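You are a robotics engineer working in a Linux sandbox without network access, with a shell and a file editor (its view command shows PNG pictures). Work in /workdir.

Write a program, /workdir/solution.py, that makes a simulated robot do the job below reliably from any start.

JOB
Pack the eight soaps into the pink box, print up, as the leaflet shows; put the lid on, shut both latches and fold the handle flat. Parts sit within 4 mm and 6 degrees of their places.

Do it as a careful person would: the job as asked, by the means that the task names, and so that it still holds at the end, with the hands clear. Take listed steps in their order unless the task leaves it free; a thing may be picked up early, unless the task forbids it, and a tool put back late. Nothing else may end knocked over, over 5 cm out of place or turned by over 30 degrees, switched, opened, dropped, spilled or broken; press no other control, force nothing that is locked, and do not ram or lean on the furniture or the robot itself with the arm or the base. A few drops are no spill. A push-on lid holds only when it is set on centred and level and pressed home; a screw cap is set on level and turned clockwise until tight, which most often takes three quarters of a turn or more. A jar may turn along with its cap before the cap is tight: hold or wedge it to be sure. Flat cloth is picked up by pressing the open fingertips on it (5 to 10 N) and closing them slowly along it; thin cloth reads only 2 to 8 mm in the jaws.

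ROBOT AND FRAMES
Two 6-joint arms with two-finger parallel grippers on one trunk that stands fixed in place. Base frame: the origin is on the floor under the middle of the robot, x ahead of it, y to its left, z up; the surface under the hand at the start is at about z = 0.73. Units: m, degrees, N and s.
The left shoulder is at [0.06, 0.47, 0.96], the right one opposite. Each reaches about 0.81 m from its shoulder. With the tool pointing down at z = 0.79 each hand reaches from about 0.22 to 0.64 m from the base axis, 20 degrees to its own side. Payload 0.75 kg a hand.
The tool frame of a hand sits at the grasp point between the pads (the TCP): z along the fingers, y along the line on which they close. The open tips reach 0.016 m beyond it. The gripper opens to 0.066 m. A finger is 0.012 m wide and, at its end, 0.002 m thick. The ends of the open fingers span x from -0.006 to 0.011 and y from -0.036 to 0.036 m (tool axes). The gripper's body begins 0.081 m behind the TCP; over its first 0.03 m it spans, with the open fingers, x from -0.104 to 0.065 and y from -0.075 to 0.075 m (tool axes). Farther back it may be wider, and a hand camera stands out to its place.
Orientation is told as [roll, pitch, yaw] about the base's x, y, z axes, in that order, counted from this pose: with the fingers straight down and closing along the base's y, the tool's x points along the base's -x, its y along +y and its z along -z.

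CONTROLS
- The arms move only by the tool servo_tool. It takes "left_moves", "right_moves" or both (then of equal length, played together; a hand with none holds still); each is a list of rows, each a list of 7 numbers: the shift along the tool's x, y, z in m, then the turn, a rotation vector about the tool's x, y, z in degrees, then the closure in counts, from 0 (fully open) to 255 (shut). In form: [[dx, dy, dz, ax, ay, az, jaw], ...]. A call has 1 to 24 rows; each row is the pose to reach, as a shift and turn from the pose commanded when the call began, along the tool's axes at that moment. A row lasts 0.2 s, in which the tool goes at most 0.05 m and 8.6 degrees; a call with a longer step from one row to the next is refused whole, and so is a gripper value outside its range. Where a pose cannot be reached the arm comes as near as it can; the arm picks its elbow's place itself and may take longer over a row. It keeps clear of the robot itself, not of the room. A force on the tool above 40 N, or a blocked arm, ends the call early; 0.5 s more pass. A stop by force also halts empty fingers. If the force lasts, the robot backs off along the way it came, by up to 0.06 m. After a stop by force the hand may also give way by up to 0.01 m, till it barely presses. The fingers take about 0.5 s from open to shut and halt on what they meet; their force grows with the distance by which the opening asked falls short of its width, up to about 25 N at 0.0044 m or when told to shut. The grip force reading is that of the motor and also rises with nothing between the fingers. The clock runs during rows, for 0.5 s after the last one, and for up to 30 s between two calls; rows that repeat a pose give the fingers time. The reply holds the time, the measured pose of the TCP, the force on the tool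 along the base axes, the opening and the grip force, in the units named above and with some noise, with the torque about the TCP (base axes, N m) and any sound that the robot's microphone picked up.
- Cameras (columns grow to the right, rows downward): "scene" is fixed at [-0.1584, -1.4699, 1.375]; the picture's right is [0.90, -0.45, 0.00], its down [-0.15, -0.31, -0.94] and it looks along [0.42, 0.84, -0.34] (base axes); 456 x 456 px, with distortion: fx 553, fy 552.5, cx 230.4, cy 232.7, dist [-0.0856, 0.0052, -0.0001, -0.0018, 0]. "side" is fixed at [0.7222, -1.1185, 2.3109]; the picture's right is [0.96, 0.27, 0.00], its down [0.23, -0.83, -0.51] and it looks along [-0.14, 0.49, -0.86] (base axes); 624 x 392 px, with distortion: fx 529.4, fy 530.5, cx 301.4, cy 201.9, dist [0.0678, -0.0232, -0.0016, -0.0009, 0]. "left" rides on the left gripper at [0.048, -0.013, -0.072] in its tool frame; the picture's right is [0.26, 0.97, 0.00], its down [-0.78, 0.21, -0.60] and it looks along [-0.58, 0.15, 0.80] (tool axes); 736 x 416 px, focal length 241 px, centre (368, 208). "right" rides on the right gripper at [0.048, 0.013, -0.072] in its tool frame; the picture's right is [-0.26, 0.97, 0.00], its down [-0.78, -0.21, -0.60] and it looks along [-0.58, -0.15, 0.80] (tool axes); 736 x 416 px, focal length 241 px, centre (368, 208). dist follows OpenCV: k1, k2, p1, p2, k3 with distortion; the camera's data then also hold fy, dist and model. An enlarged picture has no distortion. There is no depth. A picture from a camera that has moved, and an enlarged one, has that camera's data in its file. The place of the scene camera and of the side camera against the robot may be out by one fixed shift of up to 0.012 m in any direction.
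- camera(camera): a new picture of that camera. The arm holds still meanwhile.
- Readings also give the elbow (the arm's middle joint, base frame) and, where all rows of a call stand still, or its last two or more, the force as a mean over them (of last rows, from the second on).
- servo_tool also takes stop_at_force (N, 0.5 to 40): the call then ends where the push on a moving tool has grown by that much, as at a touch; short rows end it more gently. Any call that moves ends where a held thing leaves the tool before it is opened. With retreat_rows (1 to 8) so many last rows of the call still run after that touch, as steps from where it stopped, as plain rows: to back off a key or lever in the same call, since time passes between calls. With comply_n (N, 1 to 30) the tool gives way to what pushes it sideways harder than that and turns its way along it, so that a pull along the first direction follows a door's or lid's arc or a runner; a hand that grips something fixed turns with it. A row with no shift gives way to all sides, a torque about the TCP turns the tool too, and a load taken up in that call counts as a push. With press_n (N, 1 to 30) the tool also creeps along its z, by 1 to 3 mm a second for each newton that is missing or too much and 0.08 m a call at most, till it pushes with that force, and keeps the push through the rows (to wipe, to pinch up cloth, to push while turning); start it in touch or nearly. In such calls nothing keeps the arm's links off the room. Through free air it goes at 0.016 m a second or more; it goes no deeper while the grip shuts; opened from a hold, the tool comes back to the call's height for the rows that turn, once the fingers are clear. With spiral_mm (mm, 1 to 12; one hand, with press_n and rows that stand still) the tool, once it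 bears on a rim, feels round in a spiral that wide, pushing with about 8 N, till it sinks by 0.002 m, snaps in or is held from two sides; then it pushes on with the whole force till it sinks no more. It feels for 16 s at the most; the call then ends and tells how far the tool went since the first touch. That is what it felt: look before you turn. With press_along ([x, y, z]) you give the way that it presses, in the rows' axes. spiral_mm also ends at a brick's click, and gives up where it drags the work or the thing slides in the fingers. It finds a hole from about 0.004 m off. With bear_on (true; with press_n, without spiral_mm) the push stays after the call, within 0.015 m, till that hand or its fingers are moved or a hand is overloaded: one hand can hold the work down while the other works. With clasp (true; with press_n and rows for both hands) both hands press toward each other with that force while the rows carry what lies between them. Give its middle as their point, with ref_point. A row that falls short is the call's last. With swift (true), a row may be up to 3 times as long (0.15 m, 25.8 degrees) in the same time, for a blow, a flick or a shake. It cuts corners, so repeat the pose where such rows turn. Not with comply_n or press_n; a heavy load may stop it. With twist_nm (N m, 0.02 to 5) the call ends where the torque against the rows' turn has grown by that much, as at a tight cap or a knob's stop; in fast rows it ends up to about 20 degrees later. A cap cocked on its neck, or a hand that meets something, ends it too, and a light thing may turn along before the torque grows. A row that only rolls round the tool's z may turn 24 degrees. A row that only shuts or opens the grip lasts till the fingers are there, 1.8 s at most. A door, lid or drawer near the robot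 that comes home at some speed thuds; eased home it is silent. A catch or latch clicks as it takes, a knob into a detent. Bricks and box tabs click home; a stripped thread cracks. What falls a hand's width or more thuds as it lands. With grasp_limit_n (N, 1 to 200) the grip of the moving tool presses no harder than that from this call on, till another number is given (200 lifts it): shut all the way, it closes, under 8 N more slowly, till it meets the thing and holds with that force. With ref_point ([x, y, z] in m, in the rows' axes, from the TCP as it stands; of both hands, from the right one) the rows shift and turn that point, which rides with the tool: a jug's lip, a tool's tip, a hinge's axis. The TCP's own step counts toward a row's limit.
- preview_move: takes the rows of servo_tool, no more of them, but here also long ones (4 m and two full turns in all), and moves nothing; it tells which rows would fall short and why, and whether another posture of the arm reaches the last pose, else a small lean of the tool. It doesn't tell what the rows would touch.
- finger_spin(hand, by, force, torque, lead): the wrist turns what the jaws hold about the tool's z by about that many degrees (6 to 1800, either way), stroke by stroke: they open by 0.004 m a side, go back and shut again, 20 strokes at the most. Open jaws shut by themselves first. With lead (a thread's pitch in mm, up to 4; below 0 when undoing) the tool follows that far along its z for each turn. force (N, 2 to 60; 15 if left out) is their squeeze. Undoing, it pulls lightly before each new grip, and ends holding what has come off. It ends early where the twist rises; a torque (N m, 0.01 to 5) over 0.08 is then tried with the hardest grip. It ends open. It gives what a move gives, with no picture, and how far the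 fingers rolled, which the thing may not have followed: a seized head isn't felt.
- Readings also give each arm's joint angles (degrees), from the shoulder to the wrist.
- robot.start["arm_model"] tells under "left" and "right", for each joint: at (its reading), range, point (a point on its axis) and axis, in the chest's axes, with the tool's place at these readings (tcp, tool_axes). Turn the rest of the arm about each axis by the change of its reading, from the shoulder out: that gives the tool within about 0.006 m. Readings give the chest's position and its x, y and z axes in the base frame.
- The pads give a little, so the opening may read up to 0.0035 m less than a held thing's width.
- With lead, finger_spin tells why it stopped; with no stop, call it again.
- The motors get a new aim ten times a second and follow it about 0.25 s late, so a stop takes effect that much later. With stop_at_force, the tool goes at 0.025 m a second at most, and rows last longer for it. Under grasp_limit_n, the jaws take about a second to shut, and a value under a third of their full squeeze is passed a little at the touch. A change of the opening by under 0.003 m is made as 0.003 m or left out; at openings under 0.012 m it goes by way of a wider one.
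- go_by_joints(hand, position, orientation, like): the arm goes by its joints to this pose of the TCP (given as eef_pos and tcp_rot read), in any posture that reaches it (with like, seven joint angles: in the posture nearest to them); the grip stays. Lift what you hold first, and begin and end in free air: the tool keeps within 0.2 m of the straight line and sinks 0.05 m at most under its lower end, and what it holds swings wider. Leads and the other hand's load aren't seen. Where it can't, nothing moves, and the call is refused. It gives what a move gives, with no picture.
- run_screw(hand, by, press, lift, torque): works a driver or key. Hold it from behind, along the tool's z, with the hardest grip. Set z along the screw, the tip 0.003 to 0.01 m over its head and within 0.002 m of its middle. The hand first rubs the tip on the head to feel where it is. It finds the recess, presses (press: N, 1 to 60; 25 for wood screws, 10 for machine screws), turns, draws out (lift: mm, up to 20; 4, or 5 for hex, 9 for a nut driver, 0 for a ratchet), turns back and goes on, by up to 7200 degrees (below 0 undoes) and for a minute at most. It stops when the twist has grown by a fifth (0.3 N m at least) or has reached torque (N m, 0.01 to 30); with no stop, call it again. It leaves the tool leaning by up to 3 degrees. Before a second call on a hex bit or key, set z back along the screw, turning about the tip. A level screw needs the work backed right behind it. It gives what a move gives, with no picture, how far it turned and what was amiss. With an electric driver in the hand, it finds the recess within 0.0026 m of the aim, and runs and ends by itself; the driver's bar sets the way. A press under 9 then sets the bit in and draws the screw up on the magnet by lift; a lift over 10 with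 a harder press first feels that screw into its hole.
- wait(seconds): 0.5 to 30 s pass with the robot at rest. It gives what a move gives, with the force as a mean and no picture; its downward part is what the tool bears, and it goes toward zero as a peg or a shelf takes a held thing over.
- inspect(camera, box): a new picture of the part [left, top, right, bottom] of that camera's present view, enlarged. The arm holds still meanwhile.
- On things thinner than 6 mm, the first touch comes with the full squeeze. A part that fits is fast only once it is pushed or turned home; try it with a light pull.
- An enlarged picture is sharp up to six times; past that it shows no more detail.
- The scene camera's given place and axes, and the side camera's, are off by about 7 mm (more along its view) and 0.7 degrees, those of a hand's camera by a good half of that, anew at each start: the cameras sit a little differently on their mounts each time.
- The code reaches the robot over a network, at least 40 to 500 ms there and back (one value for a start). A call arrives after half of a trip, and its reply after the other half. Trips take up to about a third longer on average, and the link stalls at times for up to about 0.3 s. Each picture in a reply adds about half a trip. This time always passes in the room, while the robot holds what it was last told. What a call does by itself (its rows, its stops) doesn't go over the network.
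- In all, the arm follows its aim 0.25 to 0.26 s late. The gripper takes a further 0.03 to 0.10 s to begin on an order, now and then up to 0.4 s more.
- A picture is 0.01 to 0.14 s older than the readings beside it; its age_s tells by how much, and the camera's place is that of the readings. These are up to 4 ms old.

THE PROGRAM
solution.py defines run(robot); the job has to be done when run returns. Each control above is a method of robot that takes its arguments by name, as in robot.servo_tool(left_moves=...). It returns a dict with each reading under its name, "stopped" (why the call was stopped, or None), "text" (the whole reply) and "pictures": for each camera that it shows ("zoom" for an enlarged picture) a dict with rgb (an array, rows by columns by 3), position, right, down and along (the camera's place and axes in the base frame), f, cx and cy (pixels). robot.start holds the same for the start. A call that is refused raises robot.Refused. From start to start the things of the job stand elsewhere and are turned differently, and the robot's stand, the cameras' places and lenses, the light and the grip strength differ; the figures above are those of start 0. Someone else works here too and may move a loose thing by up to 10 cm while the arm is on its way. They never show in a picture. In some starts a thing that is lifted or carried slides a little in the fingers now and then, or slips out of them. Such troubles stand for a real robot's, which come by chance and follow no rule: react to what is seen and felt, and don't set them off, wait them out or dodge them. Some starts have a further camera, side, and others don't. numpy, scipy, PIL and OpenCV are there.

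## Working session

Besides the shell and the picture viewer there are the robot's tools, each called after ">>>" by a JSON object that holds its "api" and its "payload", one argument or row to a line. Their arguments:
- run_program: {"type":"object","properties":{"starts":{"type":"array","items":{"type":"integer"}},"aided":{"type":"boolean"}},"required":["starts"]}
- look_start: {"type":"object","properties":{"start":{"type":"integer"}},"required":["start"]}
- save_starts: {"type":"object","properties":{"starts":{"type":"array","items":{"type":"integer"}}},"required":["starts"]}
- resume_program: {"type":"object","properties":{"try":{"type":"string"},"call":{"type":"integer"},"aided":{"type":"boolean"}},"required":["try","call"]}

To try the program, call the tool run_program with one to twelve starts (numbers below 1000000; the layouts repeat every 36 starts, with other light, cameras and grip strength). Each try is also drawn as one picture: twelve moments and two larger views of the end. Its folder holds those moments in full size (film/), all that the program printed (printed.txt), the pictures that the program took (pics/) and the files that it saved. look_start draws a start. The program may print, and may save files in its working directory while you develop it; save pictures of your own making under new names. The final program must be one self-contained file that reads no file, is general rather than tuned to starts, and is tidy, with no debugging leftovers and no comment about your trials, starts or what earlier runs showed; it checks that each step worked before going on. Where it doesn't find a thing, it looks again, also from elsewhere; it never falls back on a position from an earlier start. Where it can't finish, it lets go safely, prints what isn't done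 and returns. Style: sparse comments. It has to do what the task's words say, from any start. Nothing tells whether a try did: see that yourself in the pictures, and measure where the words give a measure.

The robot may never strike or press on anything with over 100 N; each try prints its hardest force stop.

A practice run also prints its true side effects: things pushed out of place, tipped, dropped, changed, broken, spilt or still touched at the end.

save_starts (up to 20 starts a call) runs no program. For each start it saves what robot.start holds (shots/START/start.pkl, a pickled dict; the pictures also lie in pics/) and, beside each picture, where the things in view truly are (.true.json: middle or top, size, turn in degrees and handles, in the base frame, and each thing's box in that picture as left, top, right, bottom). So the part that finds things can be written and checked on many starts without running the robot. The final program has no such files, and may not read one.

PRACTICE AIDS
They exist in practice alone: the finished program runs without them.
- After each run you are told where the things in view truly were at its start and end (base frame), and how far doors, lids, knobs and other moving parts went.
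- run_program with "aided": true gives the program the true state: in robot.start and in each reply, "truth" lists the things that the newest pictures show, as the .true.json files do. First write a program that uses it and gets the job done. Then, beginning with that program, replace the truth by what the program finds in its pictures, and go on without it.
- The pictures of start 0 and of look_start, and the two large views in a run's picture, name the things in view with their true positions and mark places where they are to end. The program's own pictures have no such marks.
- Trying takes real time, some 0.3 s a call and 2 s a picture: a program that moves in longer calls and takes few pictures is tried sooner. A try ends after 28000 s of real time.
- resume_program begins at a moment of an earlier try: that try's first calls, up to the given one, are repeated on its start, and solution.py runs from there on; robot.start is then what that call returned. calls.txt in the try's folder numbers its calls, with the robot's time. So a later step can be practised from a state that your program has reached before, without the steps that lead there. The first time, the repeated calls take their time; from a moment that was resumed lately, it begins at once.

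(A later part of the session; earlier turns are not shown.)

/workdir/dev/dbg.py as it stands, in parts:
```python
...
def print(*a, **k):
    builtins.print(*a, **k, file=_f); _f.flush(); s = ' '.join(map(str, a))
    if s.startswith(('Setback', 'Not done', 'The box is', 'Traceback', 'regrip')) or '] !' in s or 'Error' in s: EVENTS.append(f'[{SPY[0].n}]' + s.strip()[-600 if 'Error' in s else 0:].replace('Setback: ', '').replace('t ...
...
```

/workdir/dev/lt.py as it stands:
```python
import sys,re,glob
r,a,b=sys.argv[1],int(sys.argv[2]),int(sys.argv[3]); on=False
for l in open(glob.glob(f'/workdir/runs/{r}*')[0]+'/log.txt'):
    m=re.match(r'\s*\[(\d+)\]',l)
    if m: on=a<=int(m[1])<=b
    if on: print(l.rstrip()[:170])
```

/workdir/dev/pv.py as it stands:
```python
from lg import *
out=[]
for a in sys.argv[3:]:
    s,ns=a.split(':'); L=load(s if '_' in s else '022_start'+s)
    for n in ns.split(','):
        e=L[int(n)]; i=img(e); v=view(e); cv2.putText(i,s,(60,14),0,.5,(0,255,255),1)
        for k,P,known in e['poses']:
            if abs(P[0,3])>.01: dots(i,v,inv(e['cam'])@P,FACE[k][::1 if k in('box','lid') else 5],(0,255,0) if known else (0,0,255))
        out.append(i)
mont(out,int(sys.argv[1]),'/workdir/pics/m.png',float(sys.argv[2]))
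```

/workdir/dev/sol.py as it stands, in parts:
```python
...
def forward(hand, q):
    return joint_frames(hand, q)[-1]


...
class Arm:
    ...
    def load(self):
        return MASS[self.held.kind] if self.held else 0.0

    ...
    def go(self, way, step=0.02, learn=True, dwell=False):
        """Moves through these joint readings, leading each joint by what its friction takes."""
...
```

>>> {"api": "run_program", "payload": {
  "starts": [216,218,219,220,221,222,223,224,225,226,228,229],
  "aided": true
}}

```text
start 216: the program ran to its end; ended at 1013 s after 572 calls; force stops 0; side effects: none; picture: runs/029_start216/film.png
truly, at the start (base frame, m): storage box middle [0.607, -0.239, 0.805], turned -43.0 degrees; soap pack middle [0.333, 0.2, 0.747], turned 78.0 degrees; soap pack middle [0.338, 0.059, 0.747], turned -73.0 degrees; soap pack middle [0.643, 0.22, 0.745], turned -110.0 degrees; soap pack middle [0.327, -0.117, 0.752], turned 87.0 degrees; soap pack middle [0.531, 0.225, 0.752], turned -99.0 degrees; soap pack middle [0.461, 0.044, 0.747], turned -79.0 degrees; soap pack middle [0.612, 0.039, 0.747], turned -75.0 degrees; soap pack middle [0.435, 0.21, 0.745], turned -105.0 degrees; soap box lid middle [0.479, -0.554, 0.741], turned -173.0 degrees; pink box left latch middle [0.494, -0.132, 0.841], turned to 168.0 degrees (shut 0.0, open 168.0); soap lid carry handle middle [0.478, -0.554, 0.773], turned to 90.0 degrees (shut 0.0, open 90.0)
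truly, at the end (base frame, m): storage box middle [0.49, -0.251, 0.805], turned -84.0 degrees; soap pack middle [0.498, -0.322, 0.75], turned 6.0 degrees; soap pack middle [0.483, -0.18, 0.75], turned -174.0 degrees; soap pack middle [0.499, -0.321, 0.818], turned 7.0 degrees; soap pack middle [0.49, -0.251, 0.799], turned 6.0 degrees; soap pack middle [0.49, -0.25, 0.755], turned -173.0 degrees; soap pack middle [0.483, -0.181, 0.785], turned -174.0 degrees; soap pack middle [0.497, -0.32, 0.785], turned -174.0 degrees; soap pack middle [0.483, -0.181, 0.818], turned 7.0 degrees; soap box lid middle [0.49, -0.25, 0.88], turned 96.0 degrees; pink box right latch middle [0.508, -0.413, 0.87], turned to 0.0 degrees (shut 0.0, open 168.0); soap lid carry handle middle [0.515, -0.247, 0.887], turned to -0.0 degrees (shut 0.0, open 90.0)
truly, parts that move: pink box left latch turns from 0 (shut) to 168 (open) degrees: 168 at the start, -0 to 168 on the way, 0 at the end; soap lid carry handle turns from 0 (shut) to 90 (open) degrees: 90 at the start, -0 to 92 on the way, -0 at the end; pink box right latch turns from 0 (shut) to 168 (open) degrees: 168 at the start, -0 to 168 on the way, 0 at the end
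[62]regrip [ 0.    15.     0.015] 0.0051676011481638084; [493][493] ! heard: click; [532][532] ! heard: click; [572]The box is packed and shut. wall 886

start 218: the program ran to its end; ended at 1193 s after 712 calls; force stops 0; side effects: none; picture: runs/029_start218/film.png
truly, at the start (base frame, m): storage box middle [0.499, -0.145, 0.805], turned -91.0 degrees; soap pack middle [0.331, 0.215, 0.747], turned -85.0 degrees; soap pack middle [0.342, 0.06, 0.747], turned 88.0 degrees; soap pack middle [0.634, 0.251, 0.745], turned -95.0 degrees; soap pack middle [0.336, -0.162, 0.752], turned 99.0 degrees; soap pack middle [0.535, 0.267, 0.752], turned -90.0 degrees; soap pack middle [0.458, 0.117, 0.747], turned -74.0 degrees; soap pack middle [0.597, 0.101, 0.747], turned -60.0 degrees; soap pack middle [0.448, 0.318, 0.745], turned 82.0 degrees; soap box lid middle [0.504, -0.517, 0.741], turned 29.0 degrees; pink box left latch middle [0.502, 0.01, 0.841], turned to 168.0 degrees (shut 0.0, open 168.0); pink box right latch middle [0.497, -0.301, 0.841], turned to 168.0 degrees (shut 0.0, open 168.0)
truly, at the end (base frame, m): storage box middle [0.404, -0.247, 0.805], turned -83.0 degrees; soap pack middle [0.394, -0.176, 0.75], turned 8.0 degrees; soap pack middle [0.413, -0.317, 0.75], turned 8.0 degrees; soap pack middle [0.395, -0.177, 0.818], turned 8.0 degrees; soap pack middle [0.403, -0.246, 0.755], turned 7.0 degrees; soap pack middle [0.403, -0.247, 0.799], turned 8.0 degrees; soap pack middle [0.412, -0.316, 0.785], turned -173.0 degrees; soap pack middle [0.395, -0.177, 0.785], turned -173.0 degrees; soap pack middle [0.413, -0.316, 0.818], turned 8.0 degrees; soap box lid middle [0.403, -0.248, 0.88], turned -83.0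 degrees; pink box right latch middle [0.425, -0.409, 0.87], turned to 0.0 degrees (shut 0.0, open 168.0); soap lid carry handle middle [0.378, -0.251, 0.887], turned to -0.0 degrees (shut 0.0, open 90.0)
truly, parts that move: pink box left latch turns from 0 (shut) to 168 (open) degrees: 168 at the start, 0 to 168 on the way, 0 at the end; pink box right latch turns from 0 (shut) to 168 (open) degrees: 168 at the start, 0 to 168 on the way, 0 at the end; soap lid carry handle turns from 0 (shut) to 90 (open) degrees: 90 at the start, -0 to 92 on the way, -0 at the end
[97]regrip [ 0.    15.     0.015] 0.005551855585166271; [132][132] ! stopped in row 9 (left hand): held thing left tool; commanded pose is now measured one; [132]left arm was stopped; [299][299] ! stopped in row 10 (left hand): held thing left tool; commanded pose is now measured one; [299]left arm was stopped; [624][624] ! heard: click; [659][659] ! heard: click; [712]The box is packed and shut. wall 1045

start 219: the program ran to its end; ended at 932 s after 569 calls; force stops 0; side effects: none; picture: runs/029_start219/film.png
truly, at the start (base frame, m): storage box middle [0.426, -0.316, 0.805], turned 0.0 degrees; soap pack middle [0.297, 0.18, 0.747], turned -107.0 degrees; soap pack middle [0.573, -0.158, 0.747], turned 172.0 degrees; soap pack middle [0.576, 0.201, 0.745], turned -102.0 degrees; soap pack middle [0.276, -0.054, 0.752], turned 108.0 degrees; soap pack middle [0.473, 0.17, 0.752], turned -96.0 degrees; soap pack middle [0.421, -0.021, 0.747], turned 70.0 degrees; soap pack middle [0.535, 0.004, 0.747], turned -104.0 degrees; soap pack middle [0.385, 0.168, 0.745], turned -90.0 degrees; soap box lid middle [0.395, -0.603, 0.741], turned 82.0 degrees; pink box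 left latch middle [0.27, -0.317, 0.841], turned to 168.0 degrees (shut 0.0, open 168.0); pink box right latch middle [0.582, -0.316, 0.841], turned to 168.0 degrees (shut 0.0, open 168.0); soap lid carry handle middle [0.395, -0.603, 0.773], turned to 90.0 degrees (shut 0.0, open 90.0)
truly, at the end (base frame, m): storage box middle [0.432, -0.239, 0.805], turned -82.0 degrees; soap pack middle [0.442, -0.31, 0.785], turned -172.0 degrees; soap pack middle [0.423, -0.168, 0.75], turned -172.0 degrees; soap pack middle [0.442, -0.31, 0.818], turned -172.0 degrees; soap pack middle [0.432, -0.24, 0.755], turned 8.0 degrees; soap pack middle [0.432, -0.24, 0.799], turned 8.0 degrees; soap pack middle [0.422, -0.169, 0.785], turned 8.0 degrees; soap pack middle [0.443, -0.309, 0.75], turned 8.0 degrees; soap pack middle [0.424, -0.17, 0.818], turned 8.0 degrees; soap box lid middle [0.432, -0.239, 0.88], turned 98.0 degrees; pink box right latch middle [0.454, -0.4, 0.87], turned to 0.0 degrees (shut 0.0, open 168.0); soap lid carry handle middle [0.457, -0.235, 0.887], turned to -0.0 degrees (shut 0.0, open 90.0)
truly, parts that move: pink box left latch turns from 0 (shut) to 168 (open) degrees: 168 at the start, 0 to 168 on the way, 0 at the end; pink box right latch turns from 0 (shut) to 168 (open) degrees: 168 at the start, -0 to 168 on the way, 0 at the end; soap lid carry handle turns from 0 (shut) to 90 (open) degrees: 90 at the start, -0 to 92 on the way, -0 at the end
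[136]regrip [ 0.    15.     0.015] 0.004335225167707207; [491][491] ! heard: click; [524][524] ! heard: click; [569]The box is packed and shut. wall 913

start 220: the program ran to its end; ended at 894 s after 530 calls; force stops 0; side effects: none; picture: runs/029_start220/film.png
truly, at the start (base frame, m): storage box middle [0.468, -0.27, 0.805], turned 104.0 degrees; soap pack middle [0.291, 0.196, 0.747], turned -96.0 degrees; soap pack middle [0.477, -0.016, 0.747], turned -96.0 degrees; soap pack middle [0.586, 0.16, 0.745], turned -129.0 degrees; soap pack middle [0.302, 0.012, 0.752], turned 83.0 degrees; soap pack middle [0.482, 0.162, 0.752], turned -90.0 degrees; soap pack middle [0.386, 0.005, 0.747], turned -88.0 degrees; soap pack middle [0.581, 0.008, 0.747], turned -103.0 degrees; soap pack middle [0.378, 0.165, 0.745], turned -95.0 degrees; soap box lid middle [0.467, -0.631, 0.741], turned -176.0 degrees; pink box right latch middle [0.43, -0.119, 0.841], turned to 168.0 degrees (shut 0.0, open 168.0); pink box left latch middle [0.506, -0.421, 0.841], turned to 168.0 degrees (shut 0.0, open 168.0)
truly, at the end (base frame, m): storage box middle [0.465, -0.266, 0.805], turned 104.0 degrees; soap pack middle [0.448, -0.198, 0.785], turned -167.0 degrees; soap pack middle [0.482, -0.335, 0.75], turned -167.0 degrees; soap pack middle [0.481, -0.335, 0.818], turned -166.0 degrees; soap pack middle [0.464, -0.267, 0.755], turned 14.0 degrees; soap pack middle [0.464, -0.266, 0.799], turned 14.0 degrees; soap pack middle [0.448, -0.199, 0.75], turned -167.0 degrees; soap pack middle [0.482, -0.335, 0.785], turned -167.0 degrees; soap pack middle [0.448, -0.199, 0.818], turned 14.0 degrees; soap box lid middle [0.464, -0.268, 0.88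], turned 103.0 degrees; pink box left latch middle [0.503, -0.425, 0.87], turned to 0.0 degrees (shut 0.0, open 168.0); soap lid carry handle middle [0.488, -0.262, 0.887], turned to -0.0 degrees (shut 0.0, open 90.0)
truly, parts that move: pink box right latch turns from 0 (shut) to 168 (open) degrees: 168 at the start, 0 to 168 on the way, 0 at the end; pink box left latch turns from 0 (shut) to 168 (open) degrees: 168 at the start, 0 to 168 on the way, 0 at the end; soap lid carry handle turns from 0 (shut) to 90 (open) degrees: 90 at the start, -0 to 92 on the way, -0 at the end
[51]regrip [ 0.    15.     0.015] 0.0056496576275409105; [451][451] ! heard: click; [490][490] ! heard: click; [530]The box is packed and shut. wall 913

start 221: the program ran to its end; ended at 914 s after 557 calls; force stops 0; side effects: none; picture: runs/029_start221/film.png
truly, at the start (base frame, m): storage box middle [0.554, -0.239, 0.805], turned 174.0 degrees; soap pack middle [0.293, 0.264, 0.747], turned -95.0 degrees; soap pack middle [0.485, -0.03, 0.747], turned 153.0 degrees; soap pack middle [0.585, 0.118, 0.745], turned -106.0 degrees; soap pack middle [0.321, -0.08, 0.752], turned -99.0 degrees; soap pack middle [0.468, 0.205, 0.752], turned -90.0 degrees; soap pack middle [0.378, 0.105, 0.747], turned -90.0 degrees; soap pack middle [0.278, 0.083, 0.747], turned 81.0 degrees; soap pack middle [0.383, 0.286, 0.745], turned -91.0 degrees; soap box lid middle [0.427, -0.563, 0.741], turned 174.0 degrees; pink box right latch middle [0.399, -0.223, 0.841], turned to 168.0 degrees (shut 0.0, open 168.0)
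truly, at the end (base frame, m): storage box middle [0.45, -0.256, 0.805], turned 90.0 degrees; soap pack middle [0.45, -0.186, 0.785], turned 179.0 degrees; soap pack middle [0.449, -0.327, 0.785], turned 179.0 degrees; soap pack middle [0.449, -0.327, 0.818], turned -180.0 degrees; soap pack middle [0.45, -0.256, 0.799], turned -180.0 degrees; soap pack middle [0.449, -0.257, 0.755], turned -180.0 degrees; soap pack middle [0.45, -0.328, 0.75], turned -179.0 degrees; soap pack middle [0.451, -0.186, 0.75], turned 0.0 degrees; soap pack middle [0.452, -0.186, 0.818], turned 0.0 degrees; soap box lid middle [0.449, -0.257, 0.88], turned 90.0 degrees; pink box left latch middle [0.449, -0.419, 0.87], turned to 0.0 degrees (shut 0.0, open 168.0); soap lid carry handle middle [0.474, -0.257, 0.887], turned to -0.0 degrees (shut 0.0, open 90.0)
truly, parts that move: pink box right latch turns from 0 (shut) to 168 (open) degrees: 168 at the start, -0 to 168 on the way, 0 at the end; soap lid carry handle turns from 0 (shut) to 90 (open) degrees: 90 at the start, -0 to 92 on the way, -0 at the end; pink box left latch turns from 0 (shut) to 168 (open) degrees: 167.9 at the start, -0 to 167.9 on the way, 0 at the end
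[64]regrip [ 0.    15.     0.015] 0.005585744175378465; [468][468] ! heard: click; [505][505] ! heard: click; [557]The box is packed and shut. wall 928

start 222: the program ran to its end; ended at 1120 s after 645 calls; force stops 0; side effects: none; picture: runs/029_start222/film.png
truly, at the start (base frame, m): storage box middle [0.502, -0.217, 0.805], turned 89.0 degrees; soap pack middle [0.28, 0.212, 0.747], turned -93.0 degrees; soap pack middle [0.488, 0.046, 0.747], turned -97.0 degrees; soap pack middle [0.555, 0.32, 0.745], turned -163.0 degrees; soap pack middle [0.31, -0.083, 0.752], turned 83.0 degrees; soap pack middle [0.464, 0.192, 0.752], turned -88.0 degrees; soap pack middle [0.355, 0.06, 0.747], turned -112.0 degrees; soap pack middle [0.597, 0.045, 0.747], turned 112.0 degrees; soap pack middle [0.377, 0.216, 0.745], turned -80.0 degrees; soap box lid middle [0.448, -0.571, 0.741], turned -18.0 degrees; pink box left latch middle [0.499, -0.373, 0.841], turned to 168.0 degrees (shut 0.0, open 168.0)
truly, at the end (base frame, m): storage box middle [0.508, -0.233, 0.805], turned 88.0 degrees; soap pack middle [0.505, -0.306, 0.75], turned -2.0 degrees; soap pack middle [0.51, -0.166, 0.785], turned 179.0 degrees; soap pack middle [0.505, -0.305, 0.818], turned -2.0 degrees; soap pack middle [0.508, -0.234, 0.755], turned -1.0 degrees; soap pack middle [0.507, -0.234, 0.799], turned -2.0 degrees; soap pack middle [0.511, -0.16, 0.75], turned -180.0 degrees; soap pack middle [0.505, -0.304, 0.785], turned -2.0 degrees; soap pack middle [0.51, -0.164, 0.818], turned -2.0 degrees; soap box lid middle [0.51, -0.234, 0.88], turned -92.0 degrees; pink box left latch middle [0.502, -0.397, 0.87], turned to 0.0 degrees (shut 0.0, open 168.0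); soap lid carry handle middle [0.485, -0.234, 0.887], turned to -0.0 degrees (shut 0.0, open 90.0)
truly, parts that move: pink box left latch turns from 0 (shut) to 168 (open) degrees: 168 at the start, -0 to 168 on the way, 0 at the end; soap lid carry handle turns from 0 (shut) to 90 (open) degrees: 90 at the start, -0 to 92 on the way, -0 at the end; pink box right latch turns from 0 (shut) to 168 (open) degrees: 168 at the start, 0 to 168 on the way, 0 at the end
[59]regrip [ 0.   15.    0.02] 0.008708192776877816; [98]regrip [14.   21.    0.03] 0.0029283104982899266; [105]fingers missed red soap; [106]regrip [14.   21.    0.03] 0.0029283104982899266; [118]fingers missed red soap; [141]red soap lies elsewhere; [521][521] ! heard: click; [566]a latch has not shut; [602][602] ! heard: click; [645]The box is packed and shut. wall 924

start 223: the program ran to its end; ended at 1107 s after 647 calls; force stops 0; side effects: none; picture: runs/029_start223/film.png
truly, at the start (base frame, m): storage box middle [0.438, -0.25, 0.805], turned -90.0 degrees; soap pack middle [0.275, 0.161, 0.747], turned 58.0 degrees; soap pack middle [0.356, -0.009, 0.747], turned 122.0 degrees; soap pack middle [0.587, 0.234, 0.745], turned -23.0 degrees; soap pack middle [0.284, -0.208, 0.752], turned -97.0 degrees; soap pack middle [0.474, 0.202, 0.752], turned -90.0 degrees; soap pack middle [0.638, -0.181, 0.747], turned -15.0 degrees; soap pack middle [0.565, -0.021, 0.747], turned -17.0 degrees; soap pack middle [0.379, 0.196, 0.745], turned -91.0 degrees; soap box lid middle [0.47, -0.618, 0.741], turned -108.0 degrees; pink box left latch middle [0.438, -0.094, 0.841], turned to 168.0 degrees (shut 0.0, open 168.0); pink box right latch middle [0.438, -0.406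, 0.841], turned to 168.0 degrees (shut 0.0, open 168.0)
truly, at the end (base frame, m): storage box middle [0.424, -0.289, 0.805], turned 96.0 degrees; soap pack middle [0.417, -0.219, 0.785], turned 6.0 degrees; soap pack middle [0.417, -0.221, 0.75], turned 5.0 degrees; soap pack middle [0.424, -0.289, 0.755], turned -174.0 degrees; soap pack middle [0.424, -0.288, 0.799], turned 6.0 degrees; soap pack middle [0.43, -0.36, 0.75], turned 6.0 degrees; soap pack middle [0.431, -0.36, 0.785], turned -174.0 degrees; soap pack middle [0.418, -0.22, 0.818], turned 6.0 degrees; soap box lid middle [0.422, -0.29, 0.88], turned 96.0 degrees; pink box left latch middle [0.44, -0.451, 0.87], turned to 0.0 degrees (shut 0.0, open 168.0); soap lid carry handle middle [0.447, -0.287, 0.887], turned to -0.0 degrees (shut 0.0, open 90.0)
truly, parts that move: pink box left latch turns from 0 (shut) to 168 (open) degrees: 168 at the start, 0 to 168 on the way, 0 at the end; pink box right latch turns from 0 (shut) to 168 (open) degrees: 168 at the start, 0 to 168 on the way, 0 at the end; soap lid carry handle turns from 0 (shut) to 90 (open) degrees: 90 at the start, -0 to 92 on the way, -0 at the end
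[146]regrip [ 0.    15.     0.015] 0.004668827954631888; [168]regrip [12.   18.    0.02] 0.0021773486334049907; [403][403] ! stopped in row 8 (left hand): held thing left tool; commanded pose is now measured one; [403]left arm was stopped; [555][555] ! heard: click; [593][593] ! heard: click; [647]The box is packed and shut. wall 1029

start 224: the program ran to its end; ended at 977 s after 541 calls; force stops 0; side effects: none; picture: runs/029_start224/film.png
truly, at the start (base frame, m): storage box middle [0.428, -0.265, 0.805], turned -95.0 degrees; soap pack middle [0.286, 0.204, 0.747], turned -72.0 degrees; soap pack middle [0.547, -0.012, 0.747], turned 169.0 degrees; soap pack middle [0.595, 0.177, 0.745], turned -91.0 degrees; soap pack middle [0.264, -0.014, 0.752], turned -96.0 degrees; soap pack middle [0.474, 0.204, 0.752], turned -102.0 degrees; soap pack middle [0.389, 0.01, 0.747], turned -153.0 degrees; soap pack middle [0.61, -0.309, 0.747], turned 89.0 degrees; soap pack middle [0.375, 0.168, 0.745], turned -89.0 degrees; soap box lid middle [0.512, -0.666, 0.741], turned 172.0 degrees; pink box right latch middle [0.414, -0.42, 0.841], turned to 168.0 degrees (shut 0.0, open 168.0)
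truly, at the end (base frame, m): storage box middle [0.424, -0.262, 0.805], turned -95.0 degrees; soap pack middle [0.429, -0.193, 0.75], turned -5.0 degrees; soap pack middle [0.43, -0.193, 0.785], turned -5.0 degrees; soap pack middle [0.431, -0.192, 0.818], turned 175.0 degrees; soap pack middle [0.423, -0.262, 0.755], turned 176.0 degrees; soap pack middle [0.423, -0.264, 0.799], turned -4.0 degrees; soap pack middle [0.418, -0.335, 0.75], turned 175.0 degrees; soap pack middle [0.417, -0.334, 0.785], turned -5.0 degrees; soap pack middle [0.418, -0.333, 0.818], turned -4.0 degrees; soap box lid middle [0.421, -0.263, 0.88], turned 85.0 degrees; pink box right latch middle [0.409, -0.425, 0.87], turned to 0.0 degrees (shut 0.0, open 168.0); soap lid carry handle middle [0.446, -0.265, 0.887], turned to -0.0 degrees (shut 0.0, open 90.0)
truly, parts that move: pink box right latch turns from 0 (shut) to 168 (open) degrees: 168 at the start, 0 to 168 on the way, 0 at the end; soap lid carry handle turns from 0 (shut) to 90 (open) degrees: 90 at the start, -0 to 92 on the way, -0 at the end; pink box left latch turns from 0 (shut) to 168 (open) degrees: 168 at the start, -0 to 168 on the way, 0 at the end
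[58]regrip [ 0.   15.    0.02] 0.008520023728292275; [460][460] ! heard: click; [497][497] ! heard: click; [541]The box is packed and shut. wall 865

start 225: the program ran to its end; ended at 1077 s after 721 calls; force stops 3, the hardest at 49 N; side effects: none; picture: runs/029_start225/film.png
truly, at the start (base frame, m): storage box middle [0.572, -0.27, 0.805], turned -179.0 degrees; soap pack middle [0.301, 0.121, 0.747], turned -84.0 degrees; soap pack middle [0.464, -0.001, 0.747], turned -87.0 degrees; soap pack middle [0.486, 0.145, 0.745], turned 92.0 degrees; soap pack middle [0.316, -0.146, 0.752], turned 38.0 degrees; soap pack middle [0.52, 0.291, 0.752], turned 5.0 degrees; soap pack middle [0.386, 0.005, 0.747], turned -88.0 degrees; soap pack middle [0.578, -0.018, 0.747], turned -123.0 degrees; soap pack middle [0.399, 0.228, 0.745], turned 97.0 degrees; soap box lid middle [0.488, -0.667, 0.741], turned -51.0 degrees; pink box right latch middle [0.416, -0.271, 0.841], turned to 168.0 degrees (shut 0.0, open 168.0)
truly, at the end (base frame, m): storage box middle [0.485, -0.289, 0.805], turned -84.0 degrees; soap pack middle [0.477, -0.219, 0.785], turned 6.0 degrees; soap pack middle [0.493, -0.361, 0.75], turned -174.0 degrees; soap pack middle [0.479, -0.219, 0.818], turned 6.0 degrees; soap pack middle [0.485, -0.289, 0.799], turned 6.0 degrees; soap pack middle [0.485, -0.289, 0.755], turned -173.0 degrees; soap pack middle [0.478, -0.219, 0.75], turned -175.0 degrees; soap pack middle [0.492, -0.359, 0.818], turned -174.0 degrees; soap box lid middle [0.484, -0.289, 0.88], turned -84.0 degrees; pink box right latch middle [0.502, -0.452, 0.87], turned to 0.0 degrees (shut 0.0, open 168.0); soap lid carry handle middle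 [0.46, -0.292, 0.887], turned to -0.0 degrees (shut 0.0, open 90.0)
truly, parts that move: pink box right latch turns from 0 (shut) to 168 (open) degrees: 168 at the start, 0 to 168 on the way, 0 at the end; soap lid carry handle turns from 0 (shut) to 90 (open) degrees: 90 at the start, -0 to 90 on the way, -0 at the end; pink box left latch turns from 0 (shut) to 168 (open) degrees: 167.9 at the start, 0 to 167.9 on the way, 0 at the end
[46][46] ! stopped in row 24 (right hand): force on tool passed its limit at 49 N (readings are from after stop); commanded pose is now measured one; [46]right arm was stopped; [51][51] ! stopped in row 3 (right hand): force on tool passed its limit at 48 N (readings are from after stop); commanded pose is now measured one; [51]right arm was stopped; [56][56] ! stopped in row 3 (right hand): force on tool passed its limit at 47 N (readings are from after stop); commanded pose is now measured one; [56]right arm was stopped; [71]box lies elsewhere; [112]regrip [ 0.   15.    0.02] 0.0067939608952910235; [150]red soap sits badly in fingers; [204][204] ! stopped in row 5 (right hand): held thing left tool; commanded pose is now measured one; [204]right arm was stopped; [401]cream soap is not where it was; [439][439] ! stopped in row 6 (right hand): held thing left tool; commanded pose is now measured one; [439]right arm was stopped; [586][586] ! heard: click; [640]a latch has not shut; [683][683] ! heard: click; [721]The box is packed and shut. wall 1013

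start 226: the program ran to its end; ended at 1005 s after 549 calls; force stops 0; side effects: none; picture: runs/029_start226/film.png
truly, at the start (base frame, m): storage box middle [0.629, -0.281, 0.805], turned 156.0 degrees; soap pack middle [0.326, 0.3, 0.747], turned 68.0 degrees; soap pack middle [0.361, -0.26, 0.747], turned -118.0 degrees; soap pack middle [0.629, 0.251, 0.745], turned -111.0 degrees; soap pack middle [0.357, -0.076, 0.752], turned -8.0 degrees; soap pack middle [0.523, 0.21, 0.752], turned 85.0 degrees; soap pack middle [0.473, 0.066, 0.747], turned -77.0 degrees; soap pack middle [0.599, 0.022, 0.747], turned -40.0 degrees; soap pack middle [0.431, 0.26, 0.745], turned -102.0 degrees; soap box lid middle [0.531, -0.622, 0.741], turned -163.0 degrees; pink box right latch middle [0.487, -0.218, 0.841], turned to 168.0 degrees (shut 0.0, open 168.0)
truly, at the end (base frame, m): storage box middle [0.427, -0.309, 0.805], turned 97.0 degrees; soap pack middle [0.435, -0.381, 0.75], turned -172.0 degrees; soap pack middle [0.42, -0.24, 0.75], turned 7.0 degrees; soap pack middle [0.436, -0.379, 0.818], turned 7.0 degrees; soap pack middle [0.426, -0.309, 0.799], turned -172.0 degrees; soap pack middle [0.427, -0.31, 0.755], turned 7.0 degrees; soap pack middle [0.419, -0.24, 0.785], turned 7.0 degrees; soap pack middle [0.435, -0.378, 0.785], turned 8.0 degrees; soap pack middle [0.42, -0.241, 0.818], turned 7.0 degrees; soap box lid middle [0.428, -0.308, 0.88], turned 97.0 degrees; pink box left latch middle [0.447, -0.471, 0.87], turned to 0.0 degrees (shut 0.0, open 168.0); soap lid carry handle middle [0.453, -0.304, 0.887], turned to -0.0 degrees (shut 0.0, open 90.0)
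truly, parts that move: pink box right latch turns from 0 (shut) to 168 (open) degrees: 168 at the start, 0 to 168 on the way, 0 at the end; soap lid carry handle turns from 0 (shut) to 90 (open) degrees: 90 at the start, -0 to 90 on the way, -0 at the end; pink box left latch turns from 0 (shut) to 168 (open) degrees: 167.9 at the start, -0 to 168 on the way, 0 at the end
[99]regrip [ 0.    15.     0.015] 0.0066404355882694055; [486][486] ! heard: click; [516][516] ! heard: click; [549]The box is packed and shut. wall 911

start 228: the program ran to its end; ended at 936 s after 559 calls; force stops 0; side effects: none; picture: runs/029_start228/film.png
truly, at the start (base frame, m): storage box middle [0.502, -0.269, 0.805], turned -7.0 degrees; soap pack middle [0.294, 0.156, 0.747], turned -78.0 degrees; soap pack middle [0.478, -0.009, 0.747], turned -95.0 degrees; soap pack middle [0.584, 0.115, 0.745], turned 103.0 degrees; soap pack middle [0.282, -0.03, 0.752], turned -85.0 degrees; soap pack middle [0.489, 0.153, 0.752], turned -86.0 degrees; soap pack middle [0.378, -0.001, 0.747], turned -96.0 degrees; soap pack middle [0.597, -0.089, 0.747], turned -7.0 degrees; soap pack middle [0.389, 0.185, 0.745], turned -101.0 degrees; soap box lid middle [0.452, -0.669, 0.741], turned 139.0 degrees; pink box left latch middle [0.348, -0.248, 0.841], turned to 168.0 degrees (shut 0.0, open 168.0)
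truly, at the end (base frame, m): storage box middle [0.454, -0.273, 0.805], turned 96.0 degrees; soap pack middle [0.445, -0.201, 0.785], turned 6.0 degrees; soap pack middle [0.462, -0.343, 0.785], turned -174.0 degrees; soap pack middle [0.463, -0.344, 0.818], turned 6.0 degrees; soap pack middle [0.455, -0.272, 0.755], turned 7.0 degrees; soap pack middle [0.454, -0.272, 0.799], turned -173.0 degrees; soap pack middle [0.447, -0.202, 0.75], turned -173.0 degrees; soap pack middle [0.461, -0.344, 0.75], turned 8.0 degrees; soap pack middle [0.446, -0.202, 0.818], turned 7.0 degrees; soap box lid middle [0.454, -0.273, 0.88], turned 97.0 degrees; pink box left latch middle [0.472, -0.435, 0.87], turned to 0.0 degrees (shut 0.0, open 168.0); soap lid carry handle middle [0.479, -0.27, 0.887], turned to -0.0 degrees (shut 0.0, open 90.0)
truly, parts that move: pink box left latch turns from 0 (shut) to 168 (open) degrees: 168 at the start, -0 to 168 on the way, 0 at the end; soap lid carry handle turns from 0 (shut) to 90 (open) degrees: 90 at the start, -0 to 92 on the way, -0 at the end; pink box right latch turns from 0 (shut) to 168 (open) degrees: 167.9 at the start, -0 to 167.9 on the way, 0 at the end
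[78]regrip [ 0.    15.     0.015] 0.00526034696980629; [95]regrip [12.   18.    0.02] 0.002007644965256461; [490][490] ! heard: click; [522][522] ! heard: click; [559]The box is packed and shut. wall 859

start 229: the program ran to its end; ended at 1002 s after 601 calls; force stops 0; side effects: none; picture: runs/029_start229/film.png
truly, at the start (base frame, m): storage box middle [0.404, -0.229, 0.805], turned 5.0 degrees; soap pack middle [0.331, 0.319, 0.747], turned 34.0 degrees; soap pack middle [0.476, -0.044, 0.747], turned -150.0 degrees; soap pack middle [0.574, 0.266, 0.745], turned -95.0 degrees; soap pack middle [0.308, 0.09, 0.752], turned 9.0 degrees; soap pack middle [0.452, 0.334, 0.752], turned -78.0 degrees; soap pack middle [0.468, 0.165, 0.747], turned -105.0 degrees; soap pack middle [0.592, 0.029, 0.747], turned 91.0 degrees; soap pack middle [0.304, -0.014, 0.745], turned 11.0 degrees; soap box lid middle [0.483, -0.592, 0.741], turned 130.0 degrees; pink box left latch middle [0.248, -0.242, 0.841], turned to 168.0 degrees (shut 0.0, open 168.0); pink box right latch middle [0.559, -0.216, 0.841], turned to 168.0 degrees (shut 0.0, open 168.0)
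truly, at the end (base frame, m): storage box middle [0.386, -0.269, 0.805], turned -81.0 degrees; soap pack middle [0.375, -0.2, 0.785], turned -171.0 degrees; soap pack middle [0.376, -0.198, 0.75], turned -171.0 degrees; soap pack middle [0.397, -0.338, 0.818], turned -170.0 degrees; soap pack middle [0.386, -0.269, 0.755], turned 9.0 degrees; soap pack middle [0.386, -0.27, 0.799], turned 10.0 degrees; soap pack middle [0.398, -0.339, 0.75], turned -170.0 degrees; soap pack middle [0.397, -0.338, 0.785], turned -171.0 degrees; soap pack middle [0.376, -0.199, 0.818], turned 9.0 degrees; soap box lid middle [0.385, -0.27, 0.88], turned 99.0 degrees; pink box right latch middle [0.412, -0.43, 0.87], turned to 0.0 degrees (shut 0.0, open 168.0); soap lid carry handle middle [0.409, -0.266, 0.887], turned to -0.0 degrees (shut 0.0, open 90.0)
truly, parts that move: pink box left latch turns from 0 (shut) to 168 (open) degrees: 168 at the start, 0 to 168 on the way, 0 at the end; pink box right latch turns from 0 (shut) to 168 (open) degrees: 168 at the start, 0 to 168 on the way, 0 at the end; soap lid carry handle turns from 0 (shut) to 90 (open) degrees: 90 at the start, -0 to 92 on the way, -0 at the end
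[82]regrip [ 0.    15.     0.015] 0.00423550941094239; [107]red soap lies elsewhere; [342][342] ! stopped in row 9 (right hand): held thing left tool; commanded pose is now measured one; [342]right arm was stopped; [511][511] ! heard: click; [549][549] ! heard: click; [601]The box is packed and shut. wall 914
```

```bash
cd /workdir/dev; python lt.py 029_start225 24 152; sed -n '38,60p' ../runs/029_start225/calls.txt | cut -c1-200
```

```text
   [25] l sees r0.91 c0.88 g0.92 c0.83
   [28] l sees r0.93 g0.96
-- checkpoint 28 cpu 8 wall 40
move red carry right [ 0.576 -0.014] [ 0.31 -0.43] 90.0
   [32] r sees r0.92
   [44] r sees   tip in red [  0.5   0.1 -24.2] [  -0.1  -29.3 -179.4]
   [46] ! stopped in row 24 (right hand): the force on the tool passed its limit at 49 N (the readings are from after the stop); the commanded pose is now the measured on
Setback: the right arm was stopped
   [50] r sees   NOT IN HAND
   [51] ! stopped in row 3 (right hand): the force on the tool passed its limit at 48 N (the readings are from after the stop); the commanded pose is now the measured one
Setback: the right arm was stopped
   [55] r sees   NOT IN HAND
   [56] ! stopped in row 3 (right hand): the force on the tool passed its limit at 47 N (the readings are from after the stop); the commanded pose is now the measured one
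Setback: the right arm was stopped
   [60] r sees   NOT IN HAND
   [63] r sees   NOT IN HAND
move box slide right [ 0.569 -0.27 ] [ 0.48 -0.28] 98.0
   [69] r sees l0.96
   [71] r sees b0.93 l0.93
Setback: the box lies elsewhere
move box slide right [ 0.557 -0.307] [ 0.48 -0.28] 98.0
   [73] r sees b1.00
   [83] r sees b0.93 r0.88
   [86] r sees r0.96 r0.96
   [96] r sees r0.98  tip in red [-13.3   0.1 -14.6] [  0.2 -14.6 179.5]
   [99] r sees b0.74  tip in red [-13.2   0.1 -14.5] [  0.3 -14.5 179.4]
placing [ 0. -2.] 0.0059
   [107] r sees   tip in red [-13.2   0.2 -14.6] [  0.1 -14.6 179.5]
settled [0.6 0.4 2. ] [-1.1 -1.1 -0.3]
   [109] r sees r0.88
   [112] r sees b0.88 r0.86
PACKED 0 [ -2.3 -71. ] 1.3 true (array([ -2. , -70.8,  -0.5]), np.float64(2.0))
-- checkpoint 112 cpu 27 wall 207
regrip [ 0.   15.    0.02] 0.0067939608952910235
   [120] r sees   tip in red [-18.    0.1 -11.8] [  0.8 -14.7 178.8]
placing [-11.   0.] 0.0055
   [128] r sees   tip in red [-18.    0.1 -11.8] [  0.7 -14.6 178.8]
settled [-0.2 -0.1  1.6] [-0.5 -0.3 -1.4]
   [130] r sees r0.85
   [133] r sees b0.85 r0.84
PACKED 0 [-0.6  0.6] -0.6 true (array([-1.3,  0.7, -0.5]), np.float64(0.0))
-- checkpoint 133 cpu 28 wall 243
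   [136] r sees r0.96
   [148] r sees   tip in red [-11.6  -0.  -32.4] [  1.7 -12.6 178.2]
   [150] r sees   tip in red [-11.4  -0.  -32.4] [  1.6 -12.3 178.2]
placing [11.  2.] -0.0043
Setback: the red soap sits badly in the fingers
   [152] r sees   tip in red [-11.4   0.  -32.4] [  1.6 -12.3 178.2]
38 61.9 s servo_tool
39 62.9 s servo_tool
40 65.3 s servo_tool
41 66.7 s servo_tool
42 69.1 s servo_tool
43 69.2 s camera
44 69.3 s camera
45 75.7 s servo_tool
46 81.0 s servo_tool
47 82.2 s servo_tool
48 83.6 s servo_tool
49 83.7 s camera
50 83.8 s camera
51 85.6 s servo_tool
52 86.8 s servo_tool
53 88.2 s servo_tool
54 88.3 s camera
55 88.4 s camera
56 90.2 s servo_tool
57 91.4 s servo_tool
58 92.8 s servo_tool
59 92.9 s camera
60 93.0 s camera
```

```bash
cd /workdir/dev; python lt.py 029_start222 40 135; grep PACKED ../runs/029_start222/log.txt
```

```text
   [44] r sees   tip in red [-16.8   0.2 -16.3] [  0.  -14.4 178.6]
   [47] r sees   tip in red [-16.7   0.2 -16.2] [  0.  -14.3 178.6]
placing [0. 0.] 0.0054
   [54] r sees   tip in red [-16.8   0.2 -16.2] [ -0.2 -15.  178.7]
settled [0.7 0.5 1.9] [-3.5 -2.8  1.7]
   [56] r sees r0.87
   [59] r sees b0.92 r0.88 l0.88 r0.94
PACKED 0 [ -0.6 -69. ] 0.7 true (array([ -1. , -69. ,  -0.5]), np.float64(0.0))
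-- checkpoint 59 cpu 11 wall 120
regrip [ 0.   15.    0.02] 0.008708192776877816
   [71] r sees   tip in red [-18.4   0.1 -14.8] [   0.4  -14.5 -179.5]
placing [-11.   0.] 0.0048
   [79] r sees   tip in red [-18.4   0.1 -14.8] [   0.6  -14.7 -179.6]
settled [3.9 1.7 6.5] [ 2.6  2.6 -3.8]
   [86] r sees   tip in red [-18.4   0.1 -14.8] [   0.6  -14.7 -179.6]
settled [ 2.3 -0.4  2.5] [ 3.4  2.1 -3.2]
   [93] r sees   tip in red [-18.4   0.1 -14.8] [   0.5  -14.7 -179.6]
settled [1.5 1.  3.7] [ 1.9  0.7 -3.3]
   [95] r sees r0.85
   [98] r sees b0.85 r0.90 l0.93 r0.95
PACKED 0 [2.  2.2] 0.2 true (array([ 2.7,  2.1, -0.5]), np.float64(0.0))
-- checkpoint 98 cpu 12 wall 191
regrip [14.   21.    0.03] 0.0029283104982899266
Setback: the fingers missed the red soap
regrip [14.   21.    0.03] 0.0029283104982899266
Setback: the fingers missed the red soap
move red carry left [0.274 0.214] [0.27 0.08] 90.0
   [122] l sees r0.95
   [127] l sees   tip in red [  0.1   0.1 -18. ] [  0.1  -0.6 180. ]
   [130] l sees   tip in red [  0.    0.2 -18.1] [ -0.2  -0.9 180. ]
PACKED 0 [ -0.6 -69. ] 0.7 true (array([ -1. , -69. ,  -0.5]), np.float64(0.0))
PACKED 0 [2.  2.2] 0.2 true (array([ 2.7,  2.1, -0.5]), np.float64(0.0))
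PACKED 1 [ 0.  -1.4] 0.5 true (array([-0.7, -1. , -0.5]), np.float64(0.0))
PACKED 2 [-0.3 -0.4] 0.7 true (array([ 0., -1.,  0.]), np.float64(1.0))
PACKED 3 [-0.7 -2.2] 0.4 true (array([-0.2, -4. , -0.5]), np.float64(1.0))
PACKED 4 [-0.2  0.6] 0.4 true (array([-0.8, -0. , -0.5]), np.float64(0.0))
PACKED 5 [-1.3  0.1] -0.1 true (array([-1., -1.,  0.]), np.float64(0.0))
PACKED 6 [-0.2 -1.5] 0.1 true (array([ 0.8, -2. ,  0. ]), np.float64(0.0))
PACKED 7 [-0.3  0. ] 0.2 true (array([ 0.3, -1. ,  0. ]), np.float64(0.0))
```

```bash
cd /workdir/dev; python pv.py 3 0.7 029_start225:32,44,50,55,60,63,69,136,148; cat > t71.py <<'EOF'
import pickle,sys,glob,numpy as np
from sol import *
np.set_printoptions(suppress=True, precision=1, linewidth=190)
G=pickle.load(open(glob.glob(f'/workdir/runs/{sys.argv[1]}*')[0]+'/go.pkl','rb'))
for g in G:
    if int(sys.argv[2])<=g['n']<=int(sys.argv[3]):
        print(g['n'],g['hand'][0],len(g['way']),'goal',g['way'][-1],'q-goal',g['q']-g['way'][-1],'cmd-q',g['command']-g['q'],'miss',(forward(g['hand'],g['q'])-forward(g['hand'],g['way'][-1]))[:3,3]*1000,g['force'], (forward(g['hand'],g['q'])[:3,3]*1000).round())
EOF
python t71.py 029_start225 28 64; python t71.py 029_start225 134 148
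```

```text
29 l 1 goal [-13.3 100.2 103.8   2.   84.9  -1.7] q-goal [ 1.3  0.3 -0.6 -0.9  0.4  1.4] cmd-q [-1.2  0.8  0.2  0.9  0.3 -1.2] miss [0.8 2.2 4.4] [ 3.4 -0.9  1.8] [ 306.  421. 1047.]
31 r 2 goal [ 38.5  14.8  25.9  11.5  49.5 -23.4] q-goal [ 0.5 -1.5 -1.4 -1.   1.   0.8] cmd-q [ 0.3 -0.2  1.2  0.7 -1.1 -0.4] miss [ -4.3   2.3 -10.7] [1.7 1.2 2. ] [575. -15. 798.]
33 r 1 goal [ 38.8  15.8  31.3  12.   45.1 -24. ] q-goal [ 0.3 -0.9 -0.5 -0.2  0.5  0.2] cmd-q [ 0.1  2.6  1.5  0.8 -1.4 -0.5] miss [-3.7  1.  -8.3] [ 7.5  6.7 -2.3] [569. -18. 783.]
34 r 1 goal [ 38.8  14.9  29.3  11.8  47.  -23.8] q-goal [ 0.3  0.2 -0.3  0.1 -0.  -0. ] cmd-q [-0.1  2.5  0.3  0.7 -0.4 -0.4] miss [-1.   4.1  4.2] [-0.7  0.2 -1.7] [572. -15. 795.]
35 r 1 goal [ 38.8  15.   29.4  11.9  47.  -23.8] q-goal [ 0.1 -0.1 -0.6  0.   0.6 -0.1] cmd-q [-0.2  2.6  2.   0.7 -0.9 -0.4] miss [-0.8  1.8  2.1] [ 6.   5.7 -2. ] [572. -17. 794.]
36 r 1 goal [ 38.9  14.9  29.4  11.4  46.9 -23.3] q-goal [-0.1  0.1  0.8 -0.  -0.3  0.1] cmd-q [-0.   2.4  1.   0.  -1.   0.1] miss [-0.4 -2.6 -3. ] [-2.1 -1.  -1.8] [573. -22. 788.]
37 r 1 goal [ 38.8  15.1  29.7  12.   46.6 -23.9] q-goal [ 0.  -0.1 -0.7 -0.2  0.   0.1] cmd-q [-0.   2.5  1.   0.9 -1.  -0.5] miss [2.4 1.4 3.8] [-1.3 -1.6 -1.6] [575. -18. 795.]
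38 r 1 goal [ 38.8  15.   29.7  12.   46.6 -23.8] q-goal [-0.   0.   0.2  0.4 -0.3 -0.4] cmd-q [-0.   2.4  1.   0.5 -0.7 -0.1] miss [-0.3  0.7 -0.1] [ 7.8  6.6 -1.7] [573. -18. 791.]
39 r 1 goal [ 38.8  15.1  29.9  12.   46.4 -23.9] q-goal [-0.   0.   0.1 -0.2 -0.1  0.1] cmd-q [-0.   2.4  0.9  0.2 -0.7 -0. ] miss [ 0.4 -0.4 -0. ] [ 4.4  3.4 -1.2] [574. -19. 791.]
40 r 1 goal [ 38.8  13.1  31.1  12.5  42.8 -24.7] q-goal [ 0.6 -0.4  0.6 -0.2 -0.9 -0.1] cmd-q [ 0.2 -0.1  0.5  0.8 -0.2 -0.4] miss [-5.   3.4 -7.4] [1.5 1.6 0.9] [568. -16. 758.]
42 r 2 goal [ 39.4  16.7  31.9  11.6  45.7 -23.9] q-goal [ 0.1 -0.5  1.1 -0.1 -0.4  0.1] cmd-q [ 0.1  2.9 -0.   0.3  0.1 -0.1] miss [ -4.2  -2.8 -12.3] [ 7.1  6.8 -4.6] [563. -18. 786.]
48 r 3 goal [ 31.   70.  123.2 -32.9  52.3 148.5] q-goal [ 0.2  1.   0.6  1.  -0.4 -1.6] cmd-q [-0.2  1.4  0.2 -0.4  0.   1.1] miss [-3.4  2.1  1.6] [ 2.1  0.7 -4.7] [ 316. -412.  832.]
53 r 3 goal [ 30.4  67.7 119.  -31.4  53.5 147. ] q-goal [-0.   1.2  1.2  0.8 -0.4 -1.1] cmd-q [ 0.   1.2 -0.4 -0.2  0.   0.6] miss [-5.9 -1.   1.4] [ 1.4  1.7 -5.1] [ 330. -406.  832.]
58 r 3 goal [ 30.2  67.6 118.9 -30.7  54.3 148.5] q-goal [-0.1  1.2  0.9  0.7 -0.8 -1.6] cmd-q [ 0.   1.3 -0.  -0.1  0.4  1.1] miss [-2.9  0.8  1.6] [ 3.4  1.8 -4.7] [ 331. -406.  832.]
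61 r 1 goal [ 29.6  58.9 117.7 -30.7  52.3 147.1] q-goal [ 0.1 -0.   1.8  0.2 -1.5 -0.7] cmd-q [-0.2 -0.5 -0.9 -0.   0.5  0.7] miss [-9.  -2.3 -5.4] [-2.2 -0.1  0.4] [ 317. -414.  784.]
64 r 1 goal [ 29.6  52.4 117.6 -33.3  47.  151.3] q-goal [ 0.8  0.   0.1  0.4  0.2 -0.7] cmd-q [-0.  -0.5 -0.6 -0.4 -0.1  1.3] miss [-2.4  3.3  0.2] [-2.8 -1.7  2.8] [ 323. -408.  755.]
134 r 2 goal [ 47.3  16.3  24.   10.7  70.9 -47.8] q-goal [ 0.6  2.8  4.9 -0.  -2.2 -0.1] cmd-q [-0.6 -2.8 -4.8 -0.2  1.9  0.6] miss [-8.3 -0.8  3. ] [1.2 1.4 1.1] [454.  17. 816.]
137 r 1 goal [ 47.4  14.8  25.5  10.8  68.  -48.4] q-goal [ 0.5  0.1  1.2 -0.1  0.3  0.3] cmd-q [-0.9 -2.2 -2.9 -0.2  0.4  0.3] miss [-8.  -1.  -6.2] [-6.8 -7.1  6.8] [453.  17. 784.]
138 r 1 goal [ 47.4  14.9  25.4  10.7  68.2 -48.3] q-goal [ 0.2 -0.8 -0.1  0.   0.3 -0.2] cmd-q [-1.  -1.4 -1.6 -0.2  0.2  0.5] miss [-3.1 -0.8 -7.7] [-6.9 -7.5  5.3] [458.  17. 783.]
139 r 1 goal [ 47.4  14.1  24.1  10.7  69.1 -48.2] q-goal [ 0.  -0.   0.9 -0.   0.5 -0.2] cmd-q [-1.  -1.4 -2.5 -0.2  0.7  0.8] miss [-4.2 -4.  -5.7] [-6.4 -5.7  2.2] [457.  14. 784.]
140 r 1 goal [ 47.4  14.1  24.1  10.7  69.  -48.2] q-goal [-0.1 -0.2  0.4 -0.1  0.5  0.4] cmd-q [-0.9 -1.2 -2.1 -0.1 -0.   0.4] miss [-2.3 -3.9 -5.6] [-5.6 -5.5  1.8] [459.  14. 784.]
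141 r 1 goal [ 47.4  13.9  23.5  10.8  69.6 -48.2] q-goal [-0.1 -0.2  0.8 -0.2 -0.6  0.3] cmd-q [-0.9 -1.  -2.5 -0.   0.6  0.2] miss [-0.3 -2.5 -6.5] [2.  2.9 1.2] [461.  15. 783.]
142 r 1 goal [ 47.3  13.7  23.2  10.9  69.8 -48.3] q-goal [-0.1 -0.3  0.4  0.1  0.4 -0.3] cmd-q [-0.7 -0.7 -2.1 -0.2  0.3  0.6] miss [-2.1 -3.7 -5.6] [-6.8 -6.6  0.3] [459.  14. 784.]
143 r 1 goal [ 47.3  13.4  22.7  11.1  70.2 -48.3] q-goal [ 0.2  0.   1.4 -0.  -0.7 -0.3] cmd-q [-0.2 -0.7 -3.1 -0.1  1.1  0.8] miss [-3.3 -1.6 -7.3] [3.9 2.1 1.3] [458.  16. 782.]
144 r 1 goal [ 47.4  13.   25.9  11.   65.8 -48.9] q-goal [ 0.3 -1.5  0.6  0.   0.1 -0.3] cmd-q [-0.5 -0.6 -1.4 -0.4 -0.   0.9] miss [ -7.7  -4.3 -19.6] [-2.8 -4.8  2.9] [454.  13. 749.]
146 r 2 goal [ 47.6  15.3  26.2  10.7  69.7 -48.4] q-goal [ 0.1 -1.6  0.4 -0.1 -0.   0.1] cmd-q [-0.5  2.4 -2.1 -0.3  0.5  0.7] miss [ -5.1  -4.4 -19.6] [-1.3  0.2 -4.7] [449.   9. 770.]
```

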